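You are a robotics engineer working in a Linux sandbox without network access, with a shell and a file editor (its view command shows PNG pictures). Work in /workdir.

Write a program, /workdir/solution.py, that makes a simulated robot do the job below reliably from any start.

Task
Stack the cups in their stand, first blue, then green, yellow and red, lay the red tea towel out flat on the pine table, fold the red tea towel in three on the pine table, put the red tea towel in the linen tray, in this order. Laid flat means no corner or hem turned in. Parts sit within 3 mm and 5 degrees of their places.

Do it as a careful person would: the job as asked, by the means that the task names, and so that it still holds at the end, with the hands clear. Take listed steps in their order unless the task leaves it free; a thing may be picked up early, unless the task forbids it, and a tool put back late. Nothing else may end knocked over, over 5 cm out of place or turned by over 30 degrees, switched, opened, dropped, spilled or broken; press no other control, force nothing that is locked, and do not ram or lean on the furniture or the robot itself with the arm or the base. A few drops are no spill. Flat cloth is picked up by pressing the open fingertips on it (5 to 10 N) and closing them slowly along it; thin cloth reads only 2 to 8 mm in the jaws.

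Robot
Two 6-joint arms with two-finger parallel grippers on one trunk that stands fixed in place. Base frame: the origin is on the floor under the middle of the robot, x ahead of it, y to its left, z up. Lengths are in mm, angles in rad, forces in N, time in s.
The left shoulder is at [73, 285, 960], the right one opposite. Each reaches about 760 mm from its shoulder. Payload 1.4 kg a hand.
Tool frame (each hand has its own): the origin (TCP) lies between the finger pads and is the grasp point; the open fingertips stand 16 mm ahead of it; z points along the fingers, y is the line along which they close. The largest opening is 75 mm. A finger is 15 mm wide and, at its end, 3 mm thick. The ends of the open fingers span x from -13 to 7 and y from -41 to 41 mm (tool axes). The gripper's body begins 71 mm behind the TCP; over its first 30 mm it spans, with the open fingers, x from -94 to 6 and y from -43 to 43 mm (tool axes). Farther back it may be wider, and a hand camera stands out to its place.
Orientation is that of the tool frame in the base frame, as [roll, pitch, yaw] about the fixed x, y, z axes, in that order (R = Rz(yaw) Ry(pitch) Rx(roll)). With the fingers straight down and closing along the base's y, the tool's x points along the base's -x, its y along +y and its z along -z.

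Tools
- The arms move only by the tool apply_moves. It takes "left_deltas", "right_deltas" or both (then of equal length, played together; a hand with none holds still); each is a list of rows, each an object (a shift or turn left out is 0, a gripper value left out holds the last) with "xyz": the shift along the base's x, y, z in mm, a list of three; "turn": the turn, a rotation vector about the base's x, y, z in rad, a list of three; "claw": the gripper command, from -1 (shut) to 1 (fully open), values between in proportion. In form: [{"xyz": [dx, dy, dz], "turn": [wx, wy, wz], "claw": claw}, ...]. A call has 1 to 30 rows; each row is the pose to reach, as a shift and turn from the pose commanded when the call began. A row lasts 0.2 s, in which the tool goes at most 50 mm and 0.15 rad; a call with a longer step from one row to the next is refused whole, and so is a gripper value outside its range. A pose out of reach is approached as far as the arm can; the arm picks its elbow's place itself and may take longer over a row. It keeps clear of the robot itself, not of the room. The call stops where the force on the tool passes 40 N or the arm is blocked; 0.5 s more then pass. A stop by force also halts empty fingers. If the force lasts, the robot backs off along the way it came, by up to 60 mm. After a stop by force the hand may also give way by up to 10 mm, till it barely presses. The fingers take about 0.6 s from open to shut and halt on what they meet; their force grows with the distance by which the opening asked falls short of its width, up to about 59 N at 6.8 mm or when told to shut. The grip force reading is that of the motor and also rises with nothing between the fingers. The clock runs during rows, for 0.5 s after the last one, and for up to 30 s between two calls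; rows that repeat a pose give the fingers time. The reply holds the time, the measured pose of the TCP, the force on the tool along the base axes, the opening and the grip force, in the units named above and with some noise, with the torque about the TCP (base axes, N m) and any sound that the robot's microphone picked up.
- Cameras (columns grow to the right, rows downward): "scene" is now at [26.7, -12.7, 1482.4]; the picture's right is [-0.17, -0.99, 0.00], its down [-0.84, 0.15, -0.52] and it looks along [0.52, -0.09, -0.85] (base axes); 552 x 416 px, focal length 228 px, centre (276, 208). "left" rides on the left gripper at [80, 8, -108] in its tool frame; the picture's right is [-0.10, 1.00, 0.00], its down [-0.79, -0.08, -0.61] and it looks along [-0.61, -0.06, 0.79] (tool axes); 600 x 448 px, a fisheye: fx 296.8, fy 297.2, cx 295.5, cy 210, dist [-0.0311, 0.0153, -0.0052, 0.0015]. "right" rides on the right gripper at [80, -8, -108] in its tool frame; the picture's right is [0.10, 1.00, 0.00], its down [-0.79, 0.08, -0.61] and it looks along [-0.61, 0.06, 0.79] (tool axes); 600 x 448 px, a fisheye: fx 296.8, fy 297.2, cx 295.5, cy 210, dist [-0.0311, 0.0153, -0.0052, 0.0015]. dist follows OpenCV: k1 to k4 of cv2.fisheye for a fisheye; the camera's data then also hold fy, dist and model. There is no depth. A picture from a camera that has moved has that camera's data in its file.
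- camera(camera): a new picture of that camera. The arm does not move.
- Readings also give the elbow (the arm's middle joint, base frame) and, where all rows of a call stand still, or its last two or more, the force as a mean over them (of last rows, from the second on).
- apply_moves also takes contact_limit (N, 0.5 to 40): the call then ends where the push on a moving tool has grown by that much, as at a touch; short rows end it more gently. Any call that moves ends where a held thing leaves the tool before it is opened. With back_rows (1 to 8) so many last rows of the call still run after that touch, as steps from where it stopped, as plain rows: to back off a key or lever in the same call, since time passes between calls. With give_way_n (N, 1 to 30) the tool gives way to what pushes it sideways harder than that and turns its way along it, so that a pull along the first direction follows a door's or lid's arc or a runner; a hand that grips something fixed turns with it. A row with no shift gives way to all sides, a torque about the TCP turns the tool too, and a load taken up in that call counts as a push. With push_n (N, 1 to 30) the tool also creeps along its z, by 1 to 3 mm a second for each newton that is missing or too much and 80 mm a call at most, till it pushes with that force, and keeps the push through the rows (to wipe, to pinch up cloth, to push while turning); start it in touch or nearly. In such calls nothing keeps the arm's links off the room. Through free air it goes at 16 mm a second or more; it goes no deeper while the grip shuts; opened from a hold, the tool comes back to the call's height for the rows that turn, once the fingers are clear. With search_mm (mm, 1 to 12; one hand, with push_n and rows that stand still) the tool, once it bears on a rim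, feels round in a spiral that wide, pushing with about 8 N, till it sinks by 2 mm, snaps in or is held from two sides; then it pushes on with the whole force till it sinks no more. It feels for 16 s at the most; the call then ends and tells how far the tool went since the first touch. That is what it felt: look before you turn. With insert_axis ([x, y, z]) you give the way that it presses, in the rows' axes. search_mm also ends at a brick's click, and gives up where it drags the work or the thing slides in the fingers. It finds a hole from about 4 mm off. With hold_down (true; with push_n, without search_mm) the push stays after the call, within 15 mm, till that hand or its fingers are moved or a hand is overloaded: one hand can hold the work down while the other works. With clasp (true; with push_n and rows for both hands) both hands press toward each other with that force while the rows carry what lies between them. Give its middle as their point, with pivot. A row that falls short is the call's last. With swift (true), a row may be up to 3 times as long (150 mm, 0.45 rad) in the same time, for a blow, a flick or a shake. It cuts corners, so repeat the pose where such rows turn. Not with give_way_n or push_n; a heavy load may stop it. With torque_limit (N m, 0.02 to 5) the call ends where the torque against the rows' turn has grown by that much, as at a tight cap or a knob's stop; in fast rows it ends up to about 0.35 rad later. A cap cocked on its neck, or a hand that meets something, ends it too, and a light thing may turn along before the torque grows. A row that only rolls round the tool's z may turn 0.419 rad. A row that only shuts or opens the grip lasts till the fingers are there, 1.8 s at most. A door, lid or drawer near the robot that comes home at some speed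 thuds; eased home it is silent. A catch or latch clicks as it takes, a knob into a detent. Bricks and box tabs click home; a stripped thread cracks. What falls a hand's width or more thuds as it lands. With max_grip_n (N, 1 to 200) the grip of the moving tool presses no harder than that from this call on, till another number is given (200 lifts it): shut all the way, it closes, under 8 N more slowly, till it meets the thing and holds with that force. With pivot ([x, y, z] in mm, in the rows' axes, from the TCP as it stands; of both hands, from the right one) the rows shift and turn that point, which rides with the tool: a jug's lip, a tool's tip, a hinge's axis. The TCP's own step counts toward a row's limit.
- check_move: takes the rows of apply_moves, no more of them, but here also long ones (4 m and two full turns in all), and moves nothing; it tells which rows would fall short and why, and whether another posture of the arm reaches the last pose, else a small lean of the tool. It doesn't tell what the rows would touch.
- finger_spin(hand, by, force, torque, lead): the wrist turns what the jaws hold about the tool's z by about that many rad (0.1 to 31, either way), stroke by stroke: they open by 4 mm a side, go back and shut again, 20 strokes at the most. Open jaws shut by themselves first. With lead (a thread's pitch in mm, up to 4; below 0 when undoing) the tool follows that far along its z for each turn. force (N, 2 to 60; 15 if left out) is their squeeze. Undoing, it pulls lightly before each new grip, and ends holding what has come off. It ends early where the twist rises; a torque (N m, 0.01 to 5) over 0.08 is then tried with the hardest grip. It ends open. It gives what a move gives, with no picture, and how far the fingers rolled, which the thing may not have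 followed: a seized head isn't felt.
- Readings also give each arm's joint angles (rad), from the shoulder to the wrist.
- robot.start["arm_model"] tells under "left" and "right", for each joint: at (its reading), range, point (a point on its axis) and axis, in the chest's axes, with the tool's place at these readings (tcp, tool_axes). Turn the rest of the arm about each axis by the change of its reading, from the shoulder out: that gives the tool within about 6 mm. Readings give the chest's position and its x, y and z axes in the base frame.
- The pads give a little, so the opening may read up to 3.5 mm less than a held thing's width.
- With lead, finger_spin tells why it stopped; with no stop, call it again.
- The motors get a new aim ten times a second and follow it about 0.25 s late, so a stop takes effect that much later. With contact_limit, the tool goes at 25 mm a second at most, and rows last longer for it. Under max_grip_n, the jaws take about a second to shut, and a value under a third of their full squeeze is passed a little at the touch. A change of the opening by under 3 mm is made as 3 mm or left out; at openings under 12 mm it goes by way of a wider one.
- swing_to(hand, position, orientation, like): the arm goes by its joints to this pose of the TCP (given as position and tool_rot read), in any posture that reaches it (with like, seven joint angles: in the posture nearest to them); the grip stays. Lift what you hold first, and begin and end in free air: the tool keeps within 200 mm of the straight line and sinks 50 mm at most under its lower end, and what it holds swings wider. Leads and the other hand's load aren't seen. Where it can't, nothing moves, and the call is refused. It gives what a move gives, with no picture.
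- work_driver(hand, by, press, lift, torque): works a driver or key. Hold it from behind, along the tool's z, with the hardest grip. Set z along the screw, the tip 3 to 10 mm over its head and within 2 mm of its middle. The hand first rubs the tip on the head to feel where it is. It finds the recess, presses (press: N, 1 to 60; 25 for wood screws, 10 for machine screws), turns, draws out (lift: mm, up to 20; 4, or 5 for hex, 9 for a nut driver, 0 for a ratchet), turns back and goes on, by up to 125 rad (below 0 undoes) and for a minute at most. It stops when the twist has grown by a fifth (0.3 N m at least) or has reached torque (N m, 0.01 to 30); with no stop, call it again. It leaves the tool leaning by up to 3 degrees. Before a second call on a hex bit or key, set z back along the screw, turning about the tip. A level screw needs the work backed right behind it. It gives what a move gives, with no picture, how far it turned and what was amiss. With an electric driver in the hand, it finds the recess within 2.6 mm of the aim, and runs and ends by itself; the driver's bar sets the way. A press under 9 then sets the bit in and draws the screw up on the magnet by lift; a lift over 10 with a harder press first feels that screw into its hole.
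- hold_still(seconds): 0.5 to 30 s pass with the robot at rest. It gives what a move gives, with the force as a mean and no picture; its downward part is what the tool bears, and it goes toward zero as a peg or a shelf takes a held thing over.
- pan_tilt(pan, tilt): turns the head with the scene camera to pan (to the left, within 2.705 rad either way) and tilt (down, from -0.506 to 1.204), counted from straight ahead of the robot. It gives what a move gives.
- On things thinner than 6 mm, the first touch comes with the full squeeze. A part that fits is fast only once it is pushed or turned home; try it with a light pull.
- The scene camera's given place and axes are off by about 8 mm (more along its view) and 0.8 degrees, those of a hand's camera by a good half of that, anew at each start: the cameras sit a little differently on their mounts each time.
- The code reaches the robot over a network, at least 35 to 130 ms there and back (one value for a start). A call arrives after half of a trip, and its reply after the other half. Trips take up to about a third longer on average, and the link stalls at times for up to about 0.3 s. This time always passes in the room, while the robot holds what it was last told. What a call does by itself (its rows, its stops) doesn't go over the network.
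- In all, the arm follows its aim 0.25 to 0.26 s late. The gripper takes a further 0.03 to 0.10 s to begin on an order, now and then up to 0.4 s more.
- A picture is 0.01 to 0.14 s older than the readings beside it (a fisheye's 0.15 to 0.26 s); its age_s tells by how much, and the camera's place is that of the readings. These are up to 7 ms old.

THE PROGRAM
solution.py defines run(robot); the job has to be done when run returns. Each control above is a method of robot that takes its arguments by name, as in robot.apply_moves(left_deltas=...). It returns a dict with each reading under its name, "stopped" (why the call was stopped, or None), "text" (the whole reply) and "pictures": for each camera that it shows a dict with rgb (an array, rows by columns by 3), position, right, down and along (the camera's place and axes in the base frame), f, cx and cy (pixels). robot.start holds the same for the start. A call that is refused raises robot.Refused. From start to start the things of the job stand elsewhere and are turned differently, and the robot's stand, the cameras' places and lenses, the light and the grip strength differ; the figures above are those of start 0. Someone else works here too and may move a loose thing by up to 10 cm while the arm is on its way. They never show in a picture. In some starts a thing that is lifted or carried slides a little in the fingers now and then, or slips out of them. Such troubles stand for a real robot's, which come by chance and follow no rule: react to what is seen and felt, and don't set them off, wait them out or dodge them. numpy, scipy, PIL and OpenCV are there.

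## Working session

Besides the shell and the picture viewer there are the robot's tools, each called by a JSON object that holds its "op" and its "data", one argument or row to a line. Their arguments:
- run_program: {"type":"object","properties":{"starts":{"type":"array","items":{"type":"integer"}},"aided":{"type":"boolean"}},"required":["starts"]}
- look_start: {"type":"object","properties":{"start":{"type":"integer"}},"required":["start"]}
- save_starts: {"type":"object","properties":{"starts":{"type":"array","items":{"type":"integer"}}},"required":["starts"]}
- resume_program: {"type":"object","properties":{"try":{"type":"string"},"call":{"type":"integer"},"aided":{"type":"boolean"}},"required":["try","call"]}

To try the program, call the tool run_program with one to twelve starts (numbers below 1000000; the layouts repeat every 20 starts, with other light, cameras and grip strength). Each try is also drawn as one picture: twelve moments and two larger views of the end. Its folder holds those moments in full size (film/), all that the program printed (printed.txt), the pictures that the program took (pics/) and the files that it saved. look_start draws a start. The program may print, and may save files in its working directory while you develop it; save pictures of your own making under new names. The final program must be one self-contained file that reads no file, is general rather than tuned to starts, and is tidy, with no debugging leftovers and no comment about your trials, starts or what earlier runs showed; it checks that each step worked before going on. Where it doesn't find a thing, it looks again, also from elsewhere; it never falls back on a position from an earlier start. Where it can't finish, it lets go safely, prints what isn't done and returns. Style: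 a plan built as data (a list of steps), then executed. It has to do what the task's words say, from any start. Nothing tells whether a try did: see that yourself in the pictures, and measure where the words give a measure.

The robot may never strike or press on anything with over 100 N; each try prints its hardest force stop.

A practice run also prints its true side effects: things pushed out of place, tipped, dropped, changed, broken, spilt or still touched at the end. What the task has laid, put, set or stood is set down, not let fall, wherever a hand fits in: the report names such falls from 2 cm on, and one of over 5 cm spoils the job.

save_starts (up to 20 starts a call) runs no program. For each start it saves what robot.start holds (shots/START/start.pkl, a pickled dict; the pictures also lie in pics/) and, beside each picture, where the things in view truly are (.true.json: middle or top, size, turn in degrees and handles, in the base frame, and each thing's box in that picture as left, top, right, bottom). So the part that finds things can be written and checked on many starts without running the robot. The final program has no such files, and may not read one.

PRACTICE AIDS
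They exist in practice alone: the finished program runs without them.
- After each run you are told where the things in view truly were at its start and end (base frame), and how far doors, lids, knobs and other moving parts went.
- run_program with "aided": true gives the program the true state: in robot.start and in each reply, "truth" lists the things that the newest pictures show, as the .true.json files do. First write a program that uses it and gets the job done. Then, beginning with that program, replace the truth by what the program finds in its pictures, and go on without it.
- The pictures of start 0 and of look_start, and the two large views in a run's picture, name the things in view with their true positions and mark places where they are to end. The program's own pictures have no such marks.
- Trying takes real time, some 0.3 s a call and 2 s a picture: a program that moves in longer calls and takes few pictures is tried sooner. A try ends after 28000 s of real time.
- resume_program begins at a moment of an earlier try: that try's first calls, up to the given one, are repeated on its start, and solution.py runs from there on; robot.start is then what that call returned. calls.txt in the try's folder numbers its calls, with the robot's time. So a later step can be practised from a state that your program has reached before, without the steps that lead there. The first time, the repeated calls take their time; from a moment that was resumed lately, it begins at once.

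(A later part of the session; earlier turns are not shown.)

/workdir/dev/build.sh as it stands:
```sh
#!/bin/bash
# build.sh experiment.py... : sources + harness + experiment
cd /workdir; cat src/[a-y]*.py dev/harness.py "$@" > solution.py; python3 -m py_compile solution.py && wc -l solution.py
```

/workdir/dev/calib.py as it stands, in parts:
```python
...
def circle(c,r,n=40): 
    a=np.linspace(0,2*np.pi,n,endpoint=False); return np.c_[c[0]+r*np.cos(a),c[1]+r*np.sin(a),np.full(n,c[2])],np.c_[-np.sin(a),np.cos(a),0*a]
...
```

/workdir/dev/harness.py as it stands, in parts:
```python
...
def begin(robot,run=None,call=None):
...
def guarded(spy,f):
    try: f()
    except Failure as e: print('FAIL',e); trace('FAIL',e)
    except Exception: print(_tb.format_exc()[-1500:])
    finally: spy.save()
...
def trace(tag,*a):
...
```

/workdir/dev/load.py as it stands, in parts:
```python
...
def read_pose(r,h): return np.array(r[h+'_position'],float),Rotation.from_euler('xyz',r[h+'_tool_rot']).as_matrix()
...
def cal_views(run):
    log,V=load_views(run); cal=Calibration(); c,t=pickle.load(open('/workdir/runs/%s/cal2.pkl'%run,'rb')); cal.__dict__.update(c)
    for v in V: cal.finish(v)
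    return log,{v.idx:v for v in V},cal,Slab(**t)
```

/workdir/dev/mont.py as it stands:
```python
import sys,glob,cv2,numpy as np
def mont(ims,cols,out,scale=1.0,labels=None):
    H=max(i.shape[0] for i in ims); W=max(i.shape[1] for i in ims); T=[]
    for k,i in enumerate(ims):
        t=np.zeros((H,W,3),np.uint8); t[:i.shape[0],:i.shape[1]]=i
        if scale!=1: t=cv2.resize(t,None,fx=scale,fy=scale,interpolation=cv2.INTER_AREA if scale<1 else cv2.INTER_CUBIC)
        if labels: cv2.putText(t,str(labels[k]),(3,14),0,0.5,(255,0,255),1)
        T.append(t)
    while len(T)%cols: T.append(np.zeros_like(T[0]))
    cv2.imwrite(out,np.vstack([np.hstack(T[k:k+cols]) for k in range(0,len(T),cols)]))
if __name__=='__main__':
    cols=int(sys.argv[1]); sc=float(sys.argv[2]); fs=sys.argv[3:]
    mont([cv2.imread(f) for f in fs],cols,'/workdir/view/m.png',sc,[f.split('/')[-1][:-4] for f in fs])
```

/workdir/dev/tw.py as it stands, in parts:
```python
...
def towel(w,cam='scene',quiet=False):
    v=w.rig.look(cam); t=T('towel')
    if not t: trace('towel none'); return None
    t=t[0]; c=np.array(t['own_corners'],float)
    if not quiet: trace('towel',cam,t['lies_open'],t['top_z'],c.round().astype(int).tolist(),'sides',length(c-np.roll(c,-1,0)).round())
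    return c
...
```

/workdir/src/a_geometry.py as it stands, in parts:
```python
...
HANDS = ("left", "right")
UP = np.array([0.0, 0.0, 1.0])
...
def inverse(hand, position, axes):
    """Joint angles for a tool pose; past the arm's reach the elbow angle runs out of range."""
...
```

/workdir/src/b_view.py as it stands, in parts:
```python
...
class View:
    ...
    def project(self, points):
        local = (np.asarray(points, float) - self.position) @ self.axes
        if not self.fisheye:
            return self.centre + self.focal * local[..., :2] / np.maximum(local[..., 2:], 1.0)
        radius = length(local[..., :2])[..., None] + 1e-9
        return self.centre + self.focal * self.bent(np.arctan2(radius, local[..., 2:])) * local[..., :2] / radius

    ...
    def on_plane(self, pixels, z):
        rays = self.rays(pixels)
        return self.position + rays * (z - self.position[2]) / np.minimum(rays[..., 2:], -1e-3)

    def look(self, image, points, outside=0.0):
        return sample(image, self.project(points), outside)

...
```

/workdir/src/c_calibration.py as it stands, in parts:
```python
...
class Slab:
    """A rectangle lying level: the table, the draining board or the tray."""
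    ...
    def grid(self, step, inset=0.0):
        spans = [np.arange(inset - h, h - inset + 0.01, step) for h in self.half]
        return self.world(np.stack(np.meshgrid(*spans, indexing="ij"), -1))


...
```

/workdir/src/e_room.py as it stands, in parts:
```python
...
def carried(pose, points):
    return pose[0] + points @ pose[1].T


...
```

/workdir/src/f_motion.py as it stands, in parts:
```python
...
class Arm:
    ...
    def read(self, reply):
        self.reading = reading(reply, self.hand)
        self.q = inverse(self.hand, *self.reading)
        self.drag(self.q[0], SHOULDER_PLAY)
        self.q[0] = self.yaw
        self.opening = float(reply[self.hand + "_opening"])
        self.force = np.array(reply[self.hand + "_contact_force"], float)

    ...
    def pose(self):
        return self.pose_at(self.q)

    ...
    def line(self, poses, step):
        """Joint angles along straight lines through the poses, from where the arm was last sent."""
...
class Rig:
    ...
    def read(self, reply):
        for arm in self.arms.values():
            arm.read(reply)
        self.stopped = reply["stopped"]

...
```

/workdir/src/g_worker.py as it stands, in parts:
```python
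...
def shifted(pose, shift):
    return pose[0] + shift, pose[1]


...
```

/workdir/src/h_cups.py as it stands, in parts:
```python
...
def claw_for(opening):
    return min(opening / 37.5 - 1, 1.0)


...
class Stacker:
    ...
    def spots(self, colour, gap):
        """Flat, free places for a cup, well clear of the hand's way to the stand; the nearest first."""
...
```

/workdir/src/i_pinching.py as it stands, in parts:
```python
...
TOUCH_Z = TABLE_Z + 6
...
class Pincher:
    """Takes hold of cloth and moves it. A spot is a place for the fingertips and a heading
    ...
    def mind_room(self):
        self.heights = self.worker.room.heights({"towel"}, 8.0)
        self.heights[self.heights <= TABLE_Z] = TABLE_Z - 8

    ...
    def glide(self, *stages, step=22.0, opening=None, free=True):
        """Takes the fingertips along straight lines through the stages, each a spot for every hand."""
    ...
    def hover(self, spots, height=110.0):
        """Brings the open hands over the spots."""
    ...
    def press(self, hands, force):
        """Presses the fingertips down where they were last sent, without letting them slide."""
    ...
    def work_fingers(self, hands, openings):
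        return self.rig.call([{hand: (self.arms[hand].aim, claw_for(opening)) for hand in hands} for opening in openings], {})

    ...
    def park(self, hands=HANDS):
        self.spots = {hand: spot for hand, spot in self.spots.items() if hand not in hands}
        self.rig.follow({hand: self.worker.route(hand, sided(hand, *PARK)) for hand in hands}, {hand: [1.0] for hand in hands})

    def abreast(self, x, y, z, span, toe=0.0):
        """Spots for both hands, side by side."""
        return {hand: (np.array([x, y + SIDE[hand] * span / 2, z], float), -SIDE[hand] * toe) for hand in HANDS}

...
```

{"op": "run_program", "data": {
  "starts": [12,15,3,9,1,8],
  "aided": true
}}

```text
start 12: the program ran to its end; ended at 282 s after 132 calls; force stops 0; side effects: none; picture: runs/020_start12/film.png
truly, at the start (base frame, mm): wire cup stand middle [591.0, -405.0, 815.0], turned -130.0 degrees; stacking cup middle [394.0, -458.0, 771.0], turned 178.0 degrees; stacking cup middle [433.0, -557.0, 763.0], turned -59.0 degrees; stacking cup middle [471.0, -247.0, 763.0], turned -6.0 degrees; stacking cup middle [268.0, -424.0, 771.0], turned -37.0 degrees; red tea towel middle [498.0, -63.0, 760.0], its own corners [[489.0, 31.0, 746.0], [443.0, -110.0, 742.0], [501.0, -166.0, 755.0], [566.0, -4.0, 741.0]], 22% lying open; pine table top [464.0, -70.0, 740.0], turned -90.0 degrees; linen tray top [430.0, 295.0, 746.0], turned -90.0 degrees; draining board middle [344.0, -425.0, 744.0], turned -90.0 degrees; linen tray middle [430.0, 295.0, 757.0], turned -90.0 degrees
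truly, at the end (base frame, mm): wire cup stand middle [591.0, -405.0, 815.0], turned -130.0 degrees; stacking cup middle [394.0, -458.0, 771.0], turned 178.0 degrees; stacking cup middle [433.0, -557.0, 763.0], turned -59.0 degrees; stacking cup middle [471.0, -247.0, 763.0], turned -6.0 degrees; stacking cup middle [268.0, -424.0, 771.0], turned -37.0 degrees; red tea towel middle [419.0, 12.0, 747.0], its own corners [[652.0, 121.0, 751.0], [303.0, 128.0, 743.0], [267.0, -118.0, 771.0], [592.0, -39.0, 741.0]], 59% lying open; pine table top [464.0, -70.0, 740.0], turned -90.0 degrees; linen tray top [430.0, 295.0, 746.0], turned -90.0 degrees; draining board middle [344.0, -425.0, 744.0], turned -90.0 degrees; linen tray middle [430.0, 295.0, 757.0], turned -90.0 degrees
truly, parts that move: door lever turns from 0 (shut) to 40 (open) degrees: -0 at the start, -0 to -0 on the way, -0 at the end

start 15: the program ran to its end; ended at 299 s after 147 calls; force stops 0; side effects: none; picture: runs/020_start15/film.png
truly, at the start (base frame, mm): wire cup stand middle [598.0, -401.0, 815.0], turned 129.0 degrees; stacking cup middle [402.0, -449.0, 771.0], turned -156.0 degrees; stacking cup middle [271.0, -555.0, 766.0], turned -144.0 degrees; stacking cup middle [466.0, -239.0, 763.0], turned 6.0 degrees; stacking cup middle [329.0, -239.0, 763.0], turned -136.0 degrees; red tea towel middle [452.0, -44.0, 760.0], its own corners [[437.0, 51.0, 741.0], [412.0, -96.0, 741.0], [447.0, -139.0, 749.0], [540.0, 33.0, 741.0]], 22% lying open; pine table top [464.0, -70.0, 740.0], turned -90.0 degrees; linen tray top [430.0, 295.0, 746.0], turned -90.0 degrees; draining board middle [350.0, -434.0, 744.0], turned -89.0 degrees; linen tray middle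 [430.0, 295.0, 757.0], turned -90.0 degrees
truly, at the end (base frame, mm): wire cup stand middle [598.0, -401.0, 815.0], turned 129.0 degrees; stacking cup middle [402.0, -449.0, 771.0], turned -156.0 degrees; stacking cup middle [271.0, -555.0, 766.0], turned -144.0 degrees; stacking cup middle [466.0, -239.0, 763.0], turned 6.0 degrees; stacking cup middle [329.0, -239.0, 763.0], turned -136.0 degrees; red tea towel middle [380.0, 23.0, 745.0], its own corners [[607.0, -74.0, 741.0], [272.0, -145.0, 742.0], [306.0, 147.0, 741.0], [511.0, 124.0, 742.0]], 71% lying open; pine table top [464.0, -70.0, 740.0], turned -90.0 degrees; linen tray top [430.0, 295.0, 746.0], turned -90.0 degrees; draining board middle [350.0, -434.0, 744.0], turned -89.0 degrees; linen tray middle [430.0, 295.0, 757.0], turned -90.0 degrees
truly, parts that move: door lever turns from 0 (shut) to 40 (open) degrees: -0 at the start, -0 to -0 on the way, -0 at the end

start 3: the program ran to its end; ended at 160 s after 87 calls; force stops 0; side effects: none; picture: runs/020_start3/film.png
truly, at the start (base frame, mm): wire cup stand middle [585.0, -213.0, 815.0], turned 6.0 degrees; stacking cup middle [626.0, -438.0, 763.0], turned 98.0 degrees; stacking cup middle [317.0, -261.0, 771.0], turned 91.0 degrees; stacking cup middle [393.0, -275.0, 771.0], turned 79.0 degrees; stacking cup middle [342.0, -465.0, 766.0], turned -150.0 degrees; red tea towel middle [465.0, 46.0, 759.0], its own corners [[496.0, 134.0, 742.0], [419.0, 9.0, 741.0], [422.0, -50.0, 750.0], [565.0, 83.0, 741.0]], 21% lying open; linen tray top [480.0, 395.0, 746.0], turned -90.0 degrees; draining board middle [385.0, -348.0, 744.0], turned -93.0 degrees
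truly, at the end (base frame, mm): wire cup stand middle [585.0, -213.0, 815.0], turned 6.0 degrees; stacking cup middle [626.0, -438.0, 763.0], turned 98.0 degrees; stacking cup middle [317.0, -261.0, 771.0], turned 91.0 degrees; stacking cup middle [393.0, -275.0, 771.0], turned 79.0 degrees; stacking cup middle [342.0, -465.0, 766.0], turned -150.0 degrees; red tea towel middle [422.0, -129.0, 763.0], its own corners [[347.0, -26.0, 747.0], [360.0, -204.0, 750.0], [413.0, -163.0, 741.0], [418.0, -21.0, 747.0]], 21% lying open; pine table top [515.0, 30.0, 740.0], turned -90.0 degrees; linen tray top [480.0, 395.0, 746.0], turned -90.0 degrees; draining board middle [385.0, -348.0, 744.0], turned -93.0 degrees
truly, parts that move: door lever turns from 0 (shut) to 40 (open) degrees: -0 at the start, -0 to -0 on the way, -0 at the end
FAIL no catch

start 9: the program ran to its end; ended at 162 s after 83 calls; force stops 0; side effects: tea towel is still touched; picture: runs/020_start9/film.png
truly, at the start (base frame, mm): wire cup stand middle [539.0, -207.0, 815.0], turned -79.0 degrees; stacking cup middle [617.0, -365.0, 763.0], turned -149.0 degrees; stacking cup middle [279.0, -212.0, 763.0], turned -41.0 degrees; stacking cup middle [371.0, -215.0, 766.0], turned 134.0 degrees; stacking cup middle [294.0, -393.0, 771.0], turned 155.0 degrees; red tea towel middle [443.0, -34.0, 761.0], its own corners [[472.0, 60.0, 741.0], [373.0, -61.0, 742.0], [386.0, -118.0, 759.0], [523.0, -18.0, 741.0]], 21% lying open; pine table top [465.0, 30.0, 740.0], turned -90.0 degrees; linen tray top [430.0, 395.0, 746.0], turned -90.0 degrees; draining board middle [344.0, -333.0, 744.0], turned -84.0 degrees; linen tray middle [430.0, 395.0, 757.0], turned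 -90.0 degrees
truly, at the end (base frame, mm): wire cup stand middle [539.0, -207.0, 815.0], turned -79.0 degrees; stacking cup middle [617.0, -365.0, 763.0], turned -149.0 degrees; stacking cup middle [279.0, -212.0, 763.0], turned -41.0 degrees; stacking cup middle [371.0, -215.0, 766.0], turned 134.0 degrees; stacking cup middle [294.0, -393.0, 771.0], turned 155.0 degrees; red tea towel middle [366.0, -19.0, 789.0], its own corners [[326.0, 4.0, 741.0], [320.0, -142.0, 940.0], [311.0, -148.0, 744.0], [360.0, 187.0, 742.0]], 33% lying open; pine table top [465.0, 30.0, 740.0], turned -90.0 degrees; linen tray top [430.0, 395.0, 746.0], turned -90.0 degrees; linen tray middle [430.0, 395.0, 757.0], turned -90.0 degrees; draining board middle [344.0, -333.0, 744.0], turned -84.0 degrees
truly, parts that move: door lever turns from 0 (shut) to 40 (open) degrees: -0 at the start, -0 to -0 on the way, -0 at the end
FAIL no catch

start 1: the program ran to its end; ended at 126 s after 73 calls; force stops 1, the hardest at 40 N; side effects: none; picture: runs/020_start1/film.png
truly, at the start (base frame, mm): wire cup stand middle [584.0, -292.0, 815.0], turned -85.0 degrees; stacking cup middle [560.0, -541.0, 763.0], turned 75.0 degrees; stacking cup middle [360.0, -438.0, 771.0], turned -97.0 degrees; stacking cup middle [348.0, -219.0, 763.0], turned -78.0 degrees; stacking cup middle [417.0, -575.0, 771.0], turned -61.0 degrees; red tea towel middle [453.0, -111.0, 760.0], its own corners [[510.0, -26.0, 741.0], [383.0, -110.0, 742.0], [388.0, -172.0, 771.0], [549.0, -113.0, 743.0]], 19% lying open; pine table top [514.0, -120.0, 740.0], turned -90.0 degrees; linen tray top [480.0, 245.0, 746.0], turned -90.0 degrees; draining board middle [399.0, -489.0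, 744.0], turned -97.0 degrees; linen tray middle [480.0, 245.0, 757.0], turned -90.0 degrees
truly, at the end (base frame, mm): wire cup stand middle [584.0, -292.0, 815.0], turned -85.0 degrees; stacking cup middle [560.0, -541.0, 763.0], turned 75.0 degrees; stacking cup middle [360.0, -438.0, 771.0], turned -97.0 degrees; stacking cup middle [348.0, -219.0, 763.0], turned -78.0 degrees; stacking cup middle [417.0, -575.0, 771.0], turned -61.0 degrees; red tea towel middle [411.0, 142.0, 768.0], its own corners [[409.0, 181.0, 753.0], [308.0, 92.0, 742.0], [391.0, 49.0, 749.0], [413.0, 196.0, 748.0]], 19% lying open; pine table top [514.0, -120.0, 740.0], turned -90.0 degrees; linen tray top [480.0, 245.0, 746.0], turned -90.0 degrees; linen tray middle [480.0, 245.0, 757.0], turned -90.0 degrees; door lever middle [189.0, 672.0, 1021.0], turned to -0.0 degrees (shut 0.0, open 40.0); door middle [-100.0, 672.0, 999.0], turned to 0.0 degrees (shut 0.0, open 100.0)
truly, parts that move: door lever turns from 0 (shut) to 40 (open) degrees: -0 at the start, -0 to -0 on the way, -0 at the end; door turns from 0 (shut) to 100 (open) degrees: 0 at the start, 0 to 0 on the way, 0 at the end
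FAIL no catch

start 8: the program ran to its end; ended at 211 s after 103 calls; force stops 0; side effects: tea towel is still touched; picture: runs/020_start8/film.png
truly, at the start (base frame, mm): wire cup stand middle [548.0, -327.0, 815.0], turned 0.0 degrees; stacking cup middle [508.0, -497.0, 771.0], turned 162.0 degrees; stacking cup middle [362.0, -233.0, 763.0], turned 93.0 degrees; stacking cup middle [406.0, -426.0, 771.0], turned 160.0 degrees; stacking cup middle [392.0, -532.0, 771.0], turned 76.0 degrees; red tea towel middle [476.0, -110.0, 760.0], its own corners [[513.0, -18.0, 741.0], [416.0, -124.0, 741.0], [418.0, -183.0, 761.0], [569.0, -102.0, 742.0]], 19% lying open; pine table top [514.0, -120.0, 740.0], turned -90.0 degrees; linen tray top [480.0, 245.0, 746.0], turned -90.0 degrees; draining board middle [467.0, -494.0, 744.0], turned -100.0 degrees; linen tray middle [480.0, 245.0, 757.0], turned -90.0 degrees
truly, at the end (base frame, mm): wire cup stand middle [548.0, -327.0, 815.0], turned 0.0 degrees; stacking cup middle [362.0, -233.0, 763.0], turned 93.0 degrees; red tea towel middle [400.0, 72.0, 809.0], its own corners [[378.0, 118.0, 785.0], [316.0, -62.0, 742.0], [425.0, -48.0, 743.0], [401.0, 157.0, 804.0]], 21% lying open; pine table top [514.0, -120.0, 740.0], turned -90.0 degrees; linen tray top [480.0, 245.0, 746.0], turned -90.0 degrees; linen tray middle [480.0, 245.0, 757.0], turned -90.0 degrees
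truly, parts that move: door lever turns from 0 (shut) to 40 (open) degrees: -0 at the start, -0 to -0 on the way, -0 at the end; door turns from 0 (shut) to 100 (open) degrees: 0 at the start, 0 to 0 on the way, 0 at the end
FAIL no catch
```

```bash
cd /workdir; for s in 12 15 3 9 1 8; do echo == $s; grep -v "pressed\|stretch" runs/020_start$s/trace.txt | sed 's/rot \[[^]]*\]//g; s/sides.*//; s/  */ /g; s/, /,/g' | cut -c1-170; done
```

```text
== 12
26 25s lane 214.02 -218.0 198.0 0.0
26 25s rows 4
27 25s towel scene 0.22 815.0 [[489,31,746],[443,-110,742],[501,-166,755],[566,-4,741]] 
32 60s pinched pos [476.5 -35.8 763.1] err [-2. 0.8 -0. ] F [ 1.7 -2.7 5.6] open 6.0
36 68s towel scene 0.11 1186.0 [[327,-115,1091],[308,-132,945],[412,-164,924],[356,-113,1027]] 
38 73s towel scene 0.23 896.0 [[277,169,815],[244,64,742],[386,-28,741],[304,156,741]] 
43 81s towel scene 0.23 826.0 [[268,187,769],[244,64,742],[386,-28,741],[306,153,741]] 
49 92s pinched pos [380.4 -3.9 764.9] err [0.5 1.1 2.9] F [-0.7 0.2 8.6] open 1.9
53 100s towel scene 0.08 1288.0 [[340,174,801],[321,99,1052],[318,126,1234],[339,182,882]] 
55 106s towel scene 0.25 952.0 [[355,149,741],[324,-135,741],[308,-156,943],[361,121,753]] 
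61 119s pinched pos [354.4 126.2 761.2] err [ 0.7 0.1 -1.1] F [-0.1 0.4 6.8] open 2.4
69 128s towel scene 0.16 1060.0 [[327,301,1010],[369,0,847],[345,-133,1030],[365,290,1049]] 
74 142s towel scene 0.43 808.0 [[264,342,757],[472,-1,741],[269,-119,741],[290,298,800]] 
74 142s pair [448.8 4.9 741. ] [280.9 -98.1 741. ] -58.46
81 153s pinched pos [448.1 1.8 759.1] err [-1.7 -1.4 -2.9] F [-3.6 3. 6.6] open 6.0 pos [286.1 -97.3 763.6] err [4.2 2.5 1.6] F [-0.7 0.3 12.1] open 2.4
82 155s lifted [1.4,2.4]
85 164s span 226.39
88 169s towel scene 0.1 1224.0 [[614,100,767],[672,105,1169],[654,-104,1214],[569,-48,807]] 
91 178s towel scene 0.63 775.0 [[633,97,744],[260,126,743],[279,-101,743],[566,-85,752]] 
96 190s towel scene 0.63 772.0 [[631,95,744],[266,114,743],[239,-133,771],[563,-87,753]] 
96 190s pair [611. 81.9 744. ] [548. -68.3 753. ] -22.75
103 211s pinched pos [604.4 82.7 756.6] err [-2.3 -0.9 -6.8] F [-0.6 -0.5 7. ] open 1.9 pos [542.2 -71. 764.3] err [-3.6 -3.4 1.1] F [ 2.5 0.4 10.5] open 0.0
104 213s lifted [1.9,0.0]
104 213s MISS
108 221s towel scene 0.61 775.0 [[632,103,748],[287,120,743],[246,-127,775],[575,-74,742]] 
108 221s pair [612.3 89.4 748. ] [559.4 -55.8 742. ] -20.02
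115 241s pinched pos [604.9 92.2 757.5] err [-2.9 1.2 -5.9] F [-0.5 0.7 5.5] open 1.2 pos [552.7 -59.5 763.7] err [-3.1 -5. 0.3] F [-1.2 -1.2 9.7] open 0.0
116 243s lifted [1.2,0.0]
116 243s MISS
120 252s towel scene 0.6 776.0 [[642,106,749],[289,121,743],[251,-126,776],[582,-56,741]] 
120 252s pair [622. 92.7 749. ] [566.3 -37.9 741. ] -23.1
127 272s pinched pos [614.8 94.3 757.2] err [-2.2 -0.6 -6.3] F [0.2 2.1 7.9] open 1.9 pos [560.7 -40.8 764.4] err [-1. -3.9 0.9] F [-1.1 -0.3 6.1] open 0.0
128 274s lifted [1.9,0.0]
128 274s MISS
132 282s towel scene 0.59 773.0 [[652,121,751],[303,128,743],[267,-118,771],[592,-39,741]] 
== 15
26 25s lane 211.69 -206.0 198.0 0.0
26 25s rows 2
27 25s towel scene 0.22 806.0 [[437,51,741],[412,-96,741],[447,-139,749],[540,33,741]] 
32 62s pinched pos [439.3 -12.7 762.9] err [-0.7 0.6 0.6] F [ 1.4 -1.4 5.9] open 3.5
36 69s towel scene 0.11 1180.0 [[320,-75,1041],[263,-177,900],[359,-135,836],[364,-139,1048]] 
38 74s towel scene 0.22 882.0 [[284,190,748],[310,-107,776],[331,-66,741],[316,143,741]] 
43 82s towel scene 0.24 822.0 [[281,189,741],[305,-90,771],[331,-66,741],[317,145,741]] 
49 97s pinched pos [305.5 -65.3 767.8] err [-2. 1. 5.8] F [ 1.1 0.1 13.5] open 8.1
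53 105s towel scene 0.11 1278.0 [[361,150,835],[311,125,1240],[333,184,1050],[277,203,773]] 
55 110s towel scene 0.38 943.0 [[329,105,741],[307,-158,943],[397,-166,742],[252,173,741]] 
61 121s pinched pos [258.9 149.3 764.2] err [ 0.9 -0.8 2.2] F [-1.3 -0.3 14. ] open 1.8
69 131s towel scene 0.27 1046.0 [[348,248,840],[345,-138,1035],[396,19,847],[351,315,947]] 
74 145s towel scene 0.55 797.0 [[426,250,747],[241,-100,744],[502,34,741],[332,321,750]] 
74 145s pair [479. 40.6 741. ] [255.6 -81. 744. ] -61.43
81 157s pinched pos [474.7 39. 758.4] err [-5.3 0.1 -3.6] F [-3.2 2.1 9. ] open 2.2 pos [252.1 -83.2 765.4] err [-4.4 -0.5 3.4] F [-0.7 -1.5 13.5] open 0.0
82 159s [stopped] stopped in row 5 (right hand): the held thing left the tool; the commanded pose is now the measured one
84 160s lifted [2.2,0.0]
84 160s MISS
88 169s towel scene 0.56 797.0 [[426,250,747],[258,-97,745],[514,39,741],[332,321,750]] 
88 169s pair [490.8 45. 741. ] [274.6 -79.7 745. ] -60.01
95 181s pinched pos [481.9 43. 759.5] err [-9.5 -1.1 -2.8] F [ 0.9 -0.6 5.5] open 2.0 pos [281. -76.3 765. ] err [5.4 5.1 3. ] F [ 0.2 -0.8 11.7] open 2.2
96 182s lifted [2.0,2.2]
99 192s span 241.21
102 196s towel scene 0.07 1222.0 [[655,-92,759],[666,-114,1195],[656,114,1213],[660,156,798]] 
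105 204s towel scene 0.86 757.0 [[640,-103,741],[272,-124,742],[275,118,742],[608,178,741]] 
110 216s towel scene 0.87 756.0 [[635,-102,741],[271,-140,743],[270,137,744],[603,181,741]] 
110 216s pair [588.2 162.1 741. ] [616.3 -87. 741. ] 6.43
119 233s pinched pos [582.4 162.5 757.7] err [-3.6 0.7 -5.6] F [-4.5 1.4 6.7] open 2.2 pos [611.4 -91.1 761.1] err [-0.3 -3.2 -2.4] F [ 0. -0.2 10.6] open 0.0
120 235s lifted [2.2,0.0]
120 235s MISS
124 243s towel scene 0.87 756.0 [[643,-94,741],[277,-131,743],[283,145,744],[607,190,742]] 
124 243s pair [300.9 129.1 744. ] [ 293.3 -113.4 743. ] -1.8
131 262s pinched pos [300.8 129.8 762.3] err [-2.1 0.7 0.3] F [1.6 0.1 9.6] open 6.8 pos [ 294.3 -112.7 765.3] err [-1. 0.8 3.3] F [-1.1 -1. 11.1] open 1.5
132 264s lifted [2.0,1.5]
136 274s span 257.27
139 278s towel scene 0.11 1236.0 [[671,-8,876],[666,-135,1114],[624,141,1099],[619,131,959]] 
142 286s towel scene 0.68 776.0 [[608,-74,741],[271,-141,741],[310,149,741],[511,124,742]] 
147 299s towel scene 0.71 774.0 [[607,-74,741],[272,-145,742],[306,147,741],[511,124,742]] 
== 3
26 25s lane 265.03 -178.0 302.0 2.0
26 25s rows 6
27 25s towel scene 0.21 815.0 [[496,134,742],[419,9,741],[422,-50,750],[565,83,741]] 
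32 57s pinched pos [462.1 65.1 771.1] err [ 4.9 -3. 9.1] F [0.3 0. 4.5] open 3.8
36 65s towel scene 0.11 1223.0 [[372,-66,1011],[461,-120,998],[440,-177,1075],[460,-127,1031]] 
38 70s towel scene 0.15 880.0 [[319,146,741],[407,75,741],[447,119,741],[375,111,741]] 
43 78s towel scene 0.19 818.0 [[336,147,744],[407,74,741],[445,112,741],[375,111,741]] 
49 96s pinched pos [397.4 90.3 763.8] err [-2.7 -4.9 1.2] F [ 1.9 1.9 11.2] open 3.1
53 104s towel scene 0.1 1287.0 [[327,149,1022],[427,101,1127],[418,146,1066],[387,197,994]] 
55 110s towel scene 0.14 964.0 [[359,-55,741],[357,-172,794],[417,-133,741],[415,-28,746]] 
60 119s towel scene 0.19 829.0 [[360,-53,741],[359,-205,750],[413,-163,741],[415,-28,747]] 
66 131s pinched pos [407.5 -49.4 767.7] err [-1.9 0.9 5.3] F [ 2.4 -1.9 11.5] open 0.0
68 135s MISS
69 135s towel left 0.2 829.0 [[353,-34,747],[360,-205,750],[413,-163,741],[414,-26,747]] 
75 144s pinched pos [403.4 -47.9 767. ] err [-5. 0.4 4.7] F [ 1.1 -2.6 12.9] open 0.0
77 147s MISS
78 147s towel left 0.2 829.0 [[350,-33,747],[360,-204,750],[413,-163,741],[418,-25,747]] 
84 157s pinched pos [411.9 -49.9 767. ] err [-0.5 -2.6 4.6] F [ 1.3 -2.5 11.5] open 0.0
86 160s MISS
87 160s towel left 0.21 829.0 [[347,-26,747],[360,-204,750],[413,-163,741],[418,-21,747]] 
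87 160s FAIL no catch
== 9
26 26s lane 212.78 -170.0 302.0 10.0
26 26s rows 4
27 26s towel scene 0.21 810.0 [[472,60,741],[373,-61,742],[386,-118,759],[523,-18,741]] 
32 62s pinched pos [422.6 -13.6 768.7] err [ 2.4 -3.3 6.7] F [-2.5 1. 3.6] open 3.7
36 69s towel scene 0.11 1224.0 [[313,-95,1038],[381,-157,988],[344,-193,1039],[387,-83,1049]] 
38 74s towel scene 0.2 888.0 [[261,190,757],[348,30,743],[380,56,744],[350,182,743]] 
43 82s towel scene 0.22 829.0 [[260,194,741],[349,30,743],[382,57,746],[349,182,744]] 
49 94s pinched pos [344.2 53. 765. ] err [-2.2 -0.6 3. ] F [-0.2 -0.3 10.9] open 1.6
54 104s towel scene 0.13 1282.0 [[329,102,872],[315,134,1242],[338,162,1062],[361,212,815]] 
56 109s towel scene 0.32 949.0 [[323,11,742],[320,-141,940],[318,-154,744],[348,176,741]] 
62 125s pinched pos [350.4 152.5 762.4] err [2.7 0.2 0.4] F [-1. 0.4 8.2] open 0.0
64 128s MISS
65 128s towel left 0.32 949.0 [[324,8,742],[320,-141,940],[315,-151,743],[349,171,743]] 
71 141s pinched pos [346.8 147.7 761.5] err [-1.9 0.4 -0.5] F [-1. -0.4 10.3] open 0.0
73 145s MISS
74 145s towel left 0.33 949.0 [[326,5,741],[320,-142,940],[312,-148,744],[359,185,743]] 
80 158s pinched pos [359.5 162.4 762.1] err [0.8 1.2 0.1] F [-1.4 1.2 7.7] open 0.0
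82 162s MISS
83 162s towel left 0.33 949.0 [[326,4,741],[320,-142,940],[311,-148,744],[360,187,742]] 
83 162s FAIL no catch
== 1
26 25s lane 265.47 -182.0 146.0 -6.0
26 25s rows 6
27 25s towel scene 0.19 802.0 [[510,-26,741],[383,-110,742],[388,-172,771],[549,-113,743]] 
32 57s [stopped] stopped in row 1 (left hand): the force on the tool passed its limit at 40 N (the readings are from after the stop); the commanded pose is now the mea
35 60s pinched pos [436.1 -79.1 766.2] err [-1.6 1.3 3.5] F [-11.3 12.1 5.2] open 5.1
39 68s towel scene 0.1 1222.0 [[438,-143,1152],[364,-177,1031],[355,-178,1113],[478,-132,1088]] 
41 74s towel scene 0.13 893.0 [[414,169,804],[313,95,747],[359,100,808],[409,194,747]] 
46 82s towel scene 0.17 828.0 [[407,180,753],[315,87,748],[383,56,775],[412,195,748]] 
52 99s pinched pos [335.9 99. 763.2] err [ 1.7 -1.9 1.2] F [-1.1 -3.1 8.5] open 0.4
54 103s MISS
55 103s towel right 0.19 813.0 [[409,181,753],[312,87,742],[394,45,755],[413,195,748]] 
61 112s pinched pos [330.1 99.3 763.2] err [-1.1 -1.7 1.2] F [ 1.5 2.9 10. ] open 0.0
63 115s MISS
64 115s towel right 0.2 811.0 [[409,181,753],[312,89,743],[395,45,750],[413,196,748]] 
70 123s pinched pos [331.2 102.8 763.4] err [-0. -0.2 1.4] F [ 2. 2. 10.3] open 0.0
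72 126s MISS
73 126s towel right 0.19 812.0 [[409,181,753],[308,92,742],[391,49,749],[413,196,748]] 
73 126s FAIL no catch
== 8
26 27s lane 265.53 -198.0 146.0 -9.0
26 27s rows 4
27 27s towel scene 0.19 809.0 [[513,-18,741],[416,-124,741],[418,-183,761],[569,-102,742]] 
32 66s pinched pos [459.4 -81.9 769.1] err [ 2.4 -1.2 5.8] F [-0.8 -0.9 3.6] open 3.4
36 73s towel scene 0.1 1200.0 [[354,-106,1007],[427,-170,959],[373,-197,1014],[422,-133,1008]] 
38 79s towel scene 0.15 879.0 [[282,134,741],[392,19,742],[376,27,743],[360,103,741]] 
43 92s towel scene 0.16 830.0 [[277,139,743],[392,19,742],[376,27,743],[357,103,741]] 
49 109s pinched pos [392.5 45.2 762. ] err [1.6 2.5 0. ] F [1.7 2.4 9.3] open 7.4
54 118s towel scene 0.1 1284.0 [[339,159,850],[441,140,1012],[369,124,1194],[375,90,972]] 
56 124s towel scene 0.2 953.0 [[321,55,742],[428,-98,741],[354,-205,885],[425,-42,741]] 
62 140s pinched pos [324.7 39.7 762.2] err [-0. 3.8 -1.2] F [-2.2 0.4 7.5] open 1.4
67 148s towel scene 0.14 1053.0 [[394,222,872],[461,-13,776],[411,-134,974],[438,189,908]] 
74 163s towel scene 0.09 1272.0 [[426,-146,1104],[324,-131,882],[424,-208,893],[415,-167,1143]] 
76 168s towel scene 0.2 950.0 [[380,116,786],[339,-70,741],[424,-49,742],[399,152,804]] 
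82 184s pinched pos [340.5 -53.1 758.6] err [-0.7 -2.6 -4.8] F [-0.8 -1. 6.5] open 0.0
84 187s MISS
85 187s towel right 0.2 950.0 [[378,117,785],[334,-72,742],[425,-49,742],[397,154,804]] 
91 195s pinched pos [334.3 -56.6 758.6] err [-2.1 -3.8 -4.8] F [-1.2 -1.5 8.5] open 0.0
93 199s MISS
94 199s towel right 0.21 950.0 [[378,117,785],[319,-61,742],[425,-48,742],[400,156,804]] 
100 207s pinched pos [318.3 -47.6 758.8] err [-3.6 -5.4 -4.6] F [-0.8 -0.4 6.6] open 0.0
102 211s MISS
103 211s towel right 0.21 950.0 [[378,118,785],[316,-62,742],[425,-48,743],[401,157,804]] 
103 211s FAIL no catch
```

```bash
cd /workdir; cat > dev/spots.py <<'E'
# spots.py run:call ... : plan view of the hand picture at that call around the next pinch, with finger ends and true corners
exec(open('/workdir/dev/load.py').read())
ims=[];lab=[];cache={}
for arg in sys.argv[1:]:
    run,call=arg.split(':'); call=int(call)
    if run not in cache: cache[run]=cal_views(run)
    log,V,cal,table=cache[run]; v=V[min(k for k in V if k>=call and V[k].name!='scene')]; h=v.name
    nxt=[i for i in range(v.idx+1,len(log)) if log[i][2].get(h+'_opening',99)<12][0]
    r=log[nxt-1][2]; pose=cal.pose(h,inverse(h,*read_pose(r,h))); op=r[h+'_opening']
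    m=carried(pose,np.array([2,0,16.])); g=Slab(m[:2],0,np.array([70,70.]),742).grid(0.4)[::-1,::-1]
    im=np.ascontiguousarray(v.look(v.rgb,g)[...,::-1]); U=lambda q:(int((m[1]+70-q[1])/0.4),int((m[0]+70-q[0])/0.4))
    for p in [t for t in v.truth if 'towel' in t['name']][0]['own_corners']: cv2.circle(im,U(v.on_plane(v.project(np.array(p)),742)),5,(255,255,0),1)
    for s in(1,-1): cv2.line(im,*[U(carried(pose,np.array([x,s*(op/2+1.5),16.]))) for x in(7,-3)],(0,255,0),3)
    cv2.line(im,U(m),U(m+25*pose[1][:,0]),(0,200,0),1)
    ims.append(im); lab.append('%s %s lean%.0f open%.1f'%(arg[9:],h,np.degrees(np.arccos(-pose[1][2,2])),log[nxt][2][h+'_opening']))
mont(ims,4,'/workdir/view/m.png',1,lab)
E
grep -n camera runs/020_start15/calls.txt | awk '{printf "%s ",$1}' | sed 's/[0-9]*://g'; echo; python3 dev/spots.py 020_start15:76 020_start15:77 020_start15:90 020_start15:91 020_start15:112 020_start15:114 020_start15:126 020_start15:127 020_start9:45 020_start9:58 020_start9:67 020_start12:45 020_start12:57 020_start12:98 020_start12:99 020_start8:78
```

```text
2 3 5 6 8 9 11 12 14 15 17 18 20 21 23 24 26 27 35 36 38 43 45 52 53 55 57 69 74 76 77 88 90 91 102 105 110 114 115 124 126 127 139 142 147 
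```

View /workdir/view/m.png

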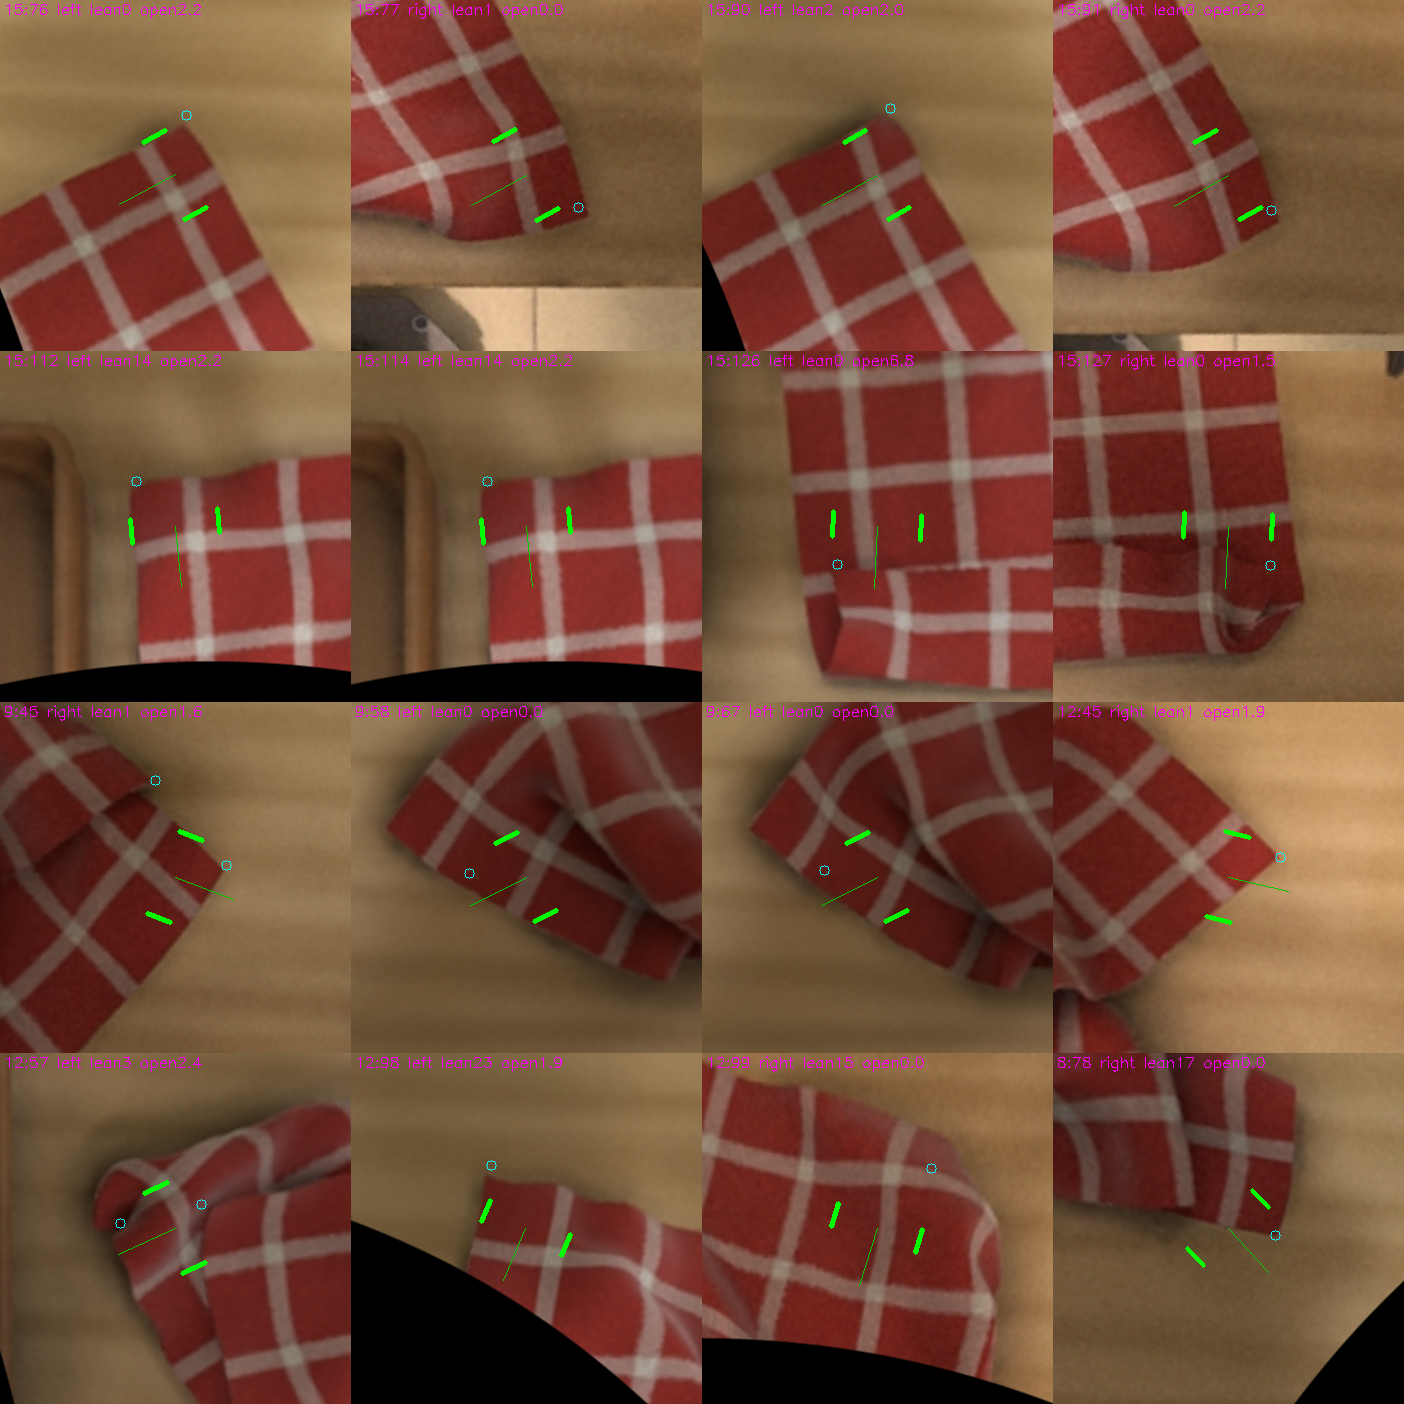

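```bash
cd /workdir; cat > dev/e11.py <<'E'
def run(robot):
    spy,w=begin(robot,'020_start15',110)
    def f():
        P=Pincher(w); P.mind_room(); rng=np.random.default_rng(int.from_bytes(_os.urandom(4),'big'))
        combos=list(product((32,46,64),(4,8,13),('one','four','slow')))
        rng.shuffle(combos:=np.array(combos,object))
        P.hover(P.abreast(440,15,0,170),60)
        for n,(op,force,how) in enumerate(combos):
            x=350+(n*53)%190; st=P.abreast(x,15,TOUCH_Z,160+rng.uniform(0,20))
            up=lambda z:{h:(p+z*UP,y) for h,(p,y) in st.items()}
            P.glide(up(35),up(8),opening=op,step=20.0,free=False); P.spots.update(st); P.press(HANDS,force)
            F=[w.arms[h].force[2].round(1) for h in HANDS]; t0=spy.clock
            if how=='slow':
                k=int(op/3.2); ok=w.rig.call([{h:(shifted(w.arms[h].aim,0.02*(i%2)*UP),claw_for(o)) for h in HANDS} for i,o in enumerate(np.linspace(op,0,k+1)[1:].tolist()+[0,0])],{})
            else: ok=P.work_fingers(HANDS,np.linspace(op,0,{'one':2,'four':5}[how])[1:])
            o1=[w.arms[h].opening for h in HANDS]; t1=spy.clock; F2=[w.arms[h].force[2].round(1) for h in HANDS]
            if n<8: w.rig.look('right')
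            P.glide(up(30),step=15.0); o2=[w.arms[h].opening for h in HANDS]
            if n<8: w.rig.look('right')
            trace('TRY',op,force,how,'x',x,'F',*F,*F2,'ok',ok,'dt',t1-t0,'open',*o1,'lifted',*o2)
            P.spots.update(st); P.press(HANDS,4.0); P.work_fingers(HANDS,[op/2,min(op+6,75)])
            if n%9==8: P.glide(up(80)); towel(w)
        P.glide(up(110)); P.park(); towel(w)
    guarded(spy,f)
E
dev/build.sh dev/tw.py dev/e11.py; python3 dev/fake.py 020_start15 110 400
```

```text
1883 solution.py
-2.1 -0.3 -2.1 ok True dt 1.4 open 2.0 2.0 lifted 2.0 2.0
291 256s TRY 64 8 slow x 398 F -0.3 -2.1 -0.3 -2.1 ok True dt 5.0 open 2.0 2.0 lifted 2.0 2.0
295 260s towel scene 0 0 [[300, 130, 741], [690, 130, 741], [690, -130, 741], [300, -130, 741]] sides [390. 260. 390. 260.]
298 266s towel scene 0 0 [[300, 130, 741], [690, 130, 741], [690, -130, 741], [300, -130, 741]] sides [390. 260. 390. 260.]
```

{"op": "resume_program", "data": {
  "try": "020_start15",
  "call": 110,
  "aided": true
}}

```text
start 15: the program ran to its end; ended at 631 s after 202 calls; force stops 1, the hardest at 40 N; side effects: none; picture: runs/021_start15/film.png
truly, at the start (base frame, mm): wire cup stand middle [598.0, -401.0, 815.0], turned 129.0 degrees; stacking cup middle [402.0, -449.0, 771.0], turned -156.0 degrees; stacking cup middle [271.0, -555.0, 766.0], turned -144.0 degrees; stacking cup middle [466.0, -239.0, 763.0], turned 6.0 degrees; stacking cup middle [329.0, -239.0, 763.0], turned -136.0 degrees; red tea towel middle [452.0, -44.0, 760.0], its own corners [[437.0, 51.0, 741.0], [412.0, -96.0, 741.0], [447.0, -139.0, 749.0], [540.0, 33.0, 741.0]], 22% lying open; pine table top [464.0, -70.0, 740.0], turned -90.0 degrees; linen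 tray top [430.0, 295.0, 746.0], turned -90.0 degrees; draining board middle [350.0, -434.0, 744.0], turned -89.0 degrees; linen tray middle [430.0, 295.0, 757.0], turned -90.0 degrees
truly, at the end (base frame, mm): wire cup stand middle [598.0, -401.0, 815.0], turned 129.0 degrees; stacking cup middle [402.0, -449.0, 771.0], turned -156.0 degrees; stacking cup middle [271.0, -555.0, 766.0], turned -144.0 degrees; stacking cup middle [466.0, -239.0, 763.0], turned 6.0 degrees; stacking cup middle [329.0, -239.0, 763.0], turned -136.0 degrees; red tea towel middle [373.0, 39.0, 747.0], its own corners [[406.0, -126.0, 748.0], [309.0, -87.0, 743.0], [307.0, 192.0, 748.0], [478.0, 84.0, 758.0]], 39% lying open; pine table top [464.0, -70.0, 740.0], turned -90.0 degrees; linen tray top [430.0, 295.0, 746.0], turned -90.0 degrees; draining board middle [350.0, -434.0, 744.0], turned -89.0 degrees; linen tray middle [430.0, 295.0, 757.0], turned -90.0 degrees
```

```bash
cd /workdir; grep "TRY\|stop\|towel" runs/021*/trace.txt | cut -d' ' -f3- | sort -k2,2n -k3,3n | cut -c1-150
```

```text
[stopped] stopped in row 12 (right hand): the held thing left the tool; the commanded pose is now the measured one
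[stopped] stopped in row 16 (right hand): the held thing left the tool; the commanded pose is now the measured one
[stopped] stopped in row 18 (left hand): the held thing left the tool; the commanded pose is now the measured one
[stopped] stopped in row 2 (left hand): the held thing left the tool; the commanded pose is now the measured one
[stopped] stopped in row 3 (right hand): the held thing left the tool; the commanded pose is now the measured one
[stopped] stopped in row 4 (left hand): the held thing left the tool; the commanded pose is now the measured one
[stopped] stopped in row 4 (right hand): the force on the tool passed its limit at 40 N (the readings are from after the stop); the commanded pose is 
towel scene 0.39 775.0 [[406, -126, 748], [309, -87, 743], [307, 192, 748], [478, 84, 758]] sides [105. 279. 202. 222.]
towel scene 0.39 775.0 [[406, -126, 748], [309, -87, 743], [307, 192, 748], [478, 84, 758]] sides [105. 279. 202. 222.]
towel scene 0.39 780.0 [[367, -120, 746], [285, -100, 743], [306, 180, 748], [480, 83, 741]] sides [ 84. 281. 199. 232.]
towel scene 0.52 776.0 [[424, -126, 753], [273, -119, 743], [292, 157, 747], [541, -9, 742]] sides [151. 277. 299. 166.]
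TRY 32 4 four x 460 F 2.6 4.5 5.1 4.7 ok True dt 7.0 open 0.0 0.0 lifted 0.0 0.0
TRY 32 4 one x 372 F 6.1 7.7 5.0 5.9 ok True dt 1.5 open 1.5 0.0 lifted 1.5 0.0
TRY 32 4 slow x 385 F 6.7 7.7 7.4 7.4 ok True dt 9.5 open 1.8 3.1 lifted 1.8 3.1
TRY 32 8 four x 478 F 7.6 7.7 8.0 9.5 ok True dt 2.4 open 1.8 2.0 lifted 1.8 2.0
TRY 32 8 one x 513 F 9.2 10.3 8.3 8.6 ok True dt 0.9 open 0.0 0.0 lifted 0.0 0.0
TRY 32 8 slow x 429 F 7.0 12.2 8.4 11.1 ok True dt 15.2 open 0.0 2.0 lifted 0.0 2.0
TRY 32 13 four x 491 F 10.3 14.4 10.3 15.4 ok True dt 1.5 open 0.0 0.0 lifted 0.0 0.0
TRY 32 13 one x 482 F 12.3 13.0 13.0 13.8 ok True dt 0.9 open 0.0 0.0 lifted 0.0 0.0
TRY 32 13 slow x 469 F 10.4 14.4 11.5 14.2 ok True dt 3.8 open 0.0 0.0 lifted 0.0 0.0
TRY 46 4 four x 456 F 3.6 6.2 4.9 6.2 ok True dt 6.8 open 2.0 0.0 lifted 2.0 0.0
TRY 46 4 one x 438 F 2.6 4.4 4.8 3.5 ok True dt 1.6 open 1.8 0.0 lifted 1.8 0.0
TRY 46 4 slow x 350 F 3.2 5.2 1.9 0.5 ok False dt 11.5 open 7.0 7.0 lifted 6.2 6.6
TRY 46 8 four x 531 F 7.6 5.9 8.5 6.9 ok True dt 7.0 open 2.6 2.9 lifted 2.4 2.9
TRY 46 8 one x 394 F 8.7 10.4 8.2 10.1 ok True dt 5.6 open 2.0 5.1 lifted 2.0 2.9
TRY 46 8 slow x 416 F 8.1 9.0 9.1 9.3 ok True dt 9.8 open 2.6 0.0 lifted 2.4 0.0
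TRY 46 13 four x 535 F 12.2 13.8 12.1 13.2 ok True dt 1.6 open 0.0 0.0 lifted 0.0 0.0
TRY 46 13 one x 376 F 14.2 17.6 14.1 16.4 ok True dt 5.6 open 3.5 6.6 lifted 2.4 2.6
TRY 46 13 slow x 407 F 13.2 15.6 1.6 2.0 ok False dt 4.3 open 31.0 31.2 lifted 33.9 31.0
TRY 64 4 four x 398 F 4.7 7.6 -0.1 0.5 ok False dt 4.2 open 16.3 14.5 lifted 16.1 14.3
TRY 64 4 one x 425 F 4.2 4.4 3.6 5.0 ok True dt 5.5 open 4.8 2.2 lifted 4.6 2.2
TRY 64 4 slow x 509 F 7.1 3.9 -0.4 0.6 ok False dt 6.9 open 12.1 12.1 lifted 12.1 12.1
TRY 64 8 four x 447 F 8.0 9.4 8.3 8.4 ok True dt 7.5 open 4.4 0.0 lifted 2.2 0.0
TRY 64 8 one x 522 F 6.5 6.8 7.2 8.5 ok True dt 1.1 open 0.0 0.0 lifted 0.0 0.0
TRY 64 8 slow x 354 F 9.6 10.7 10.3 12.9 ok True dt 10.0 open 4.4 5.1 lifted 4.0 4.8
TRY 64 13 four x 403 F 13.0 17.9 0.2 0.1 ok False dt 3.9 open 31.9 31.9 lifted 31.9 31.9
TRY 64 13 one x 363 F 15.3 14.9 14.1 15.9 ok True dt 2.6 open 3.7 10.3 lifted 3.7 8.8
TRY 64 13 slow x 500 F 11.2 14.3 0.3 0.5 ok False dt 6.4 open 6.6 5.5 lifted 6.4 5.5
```

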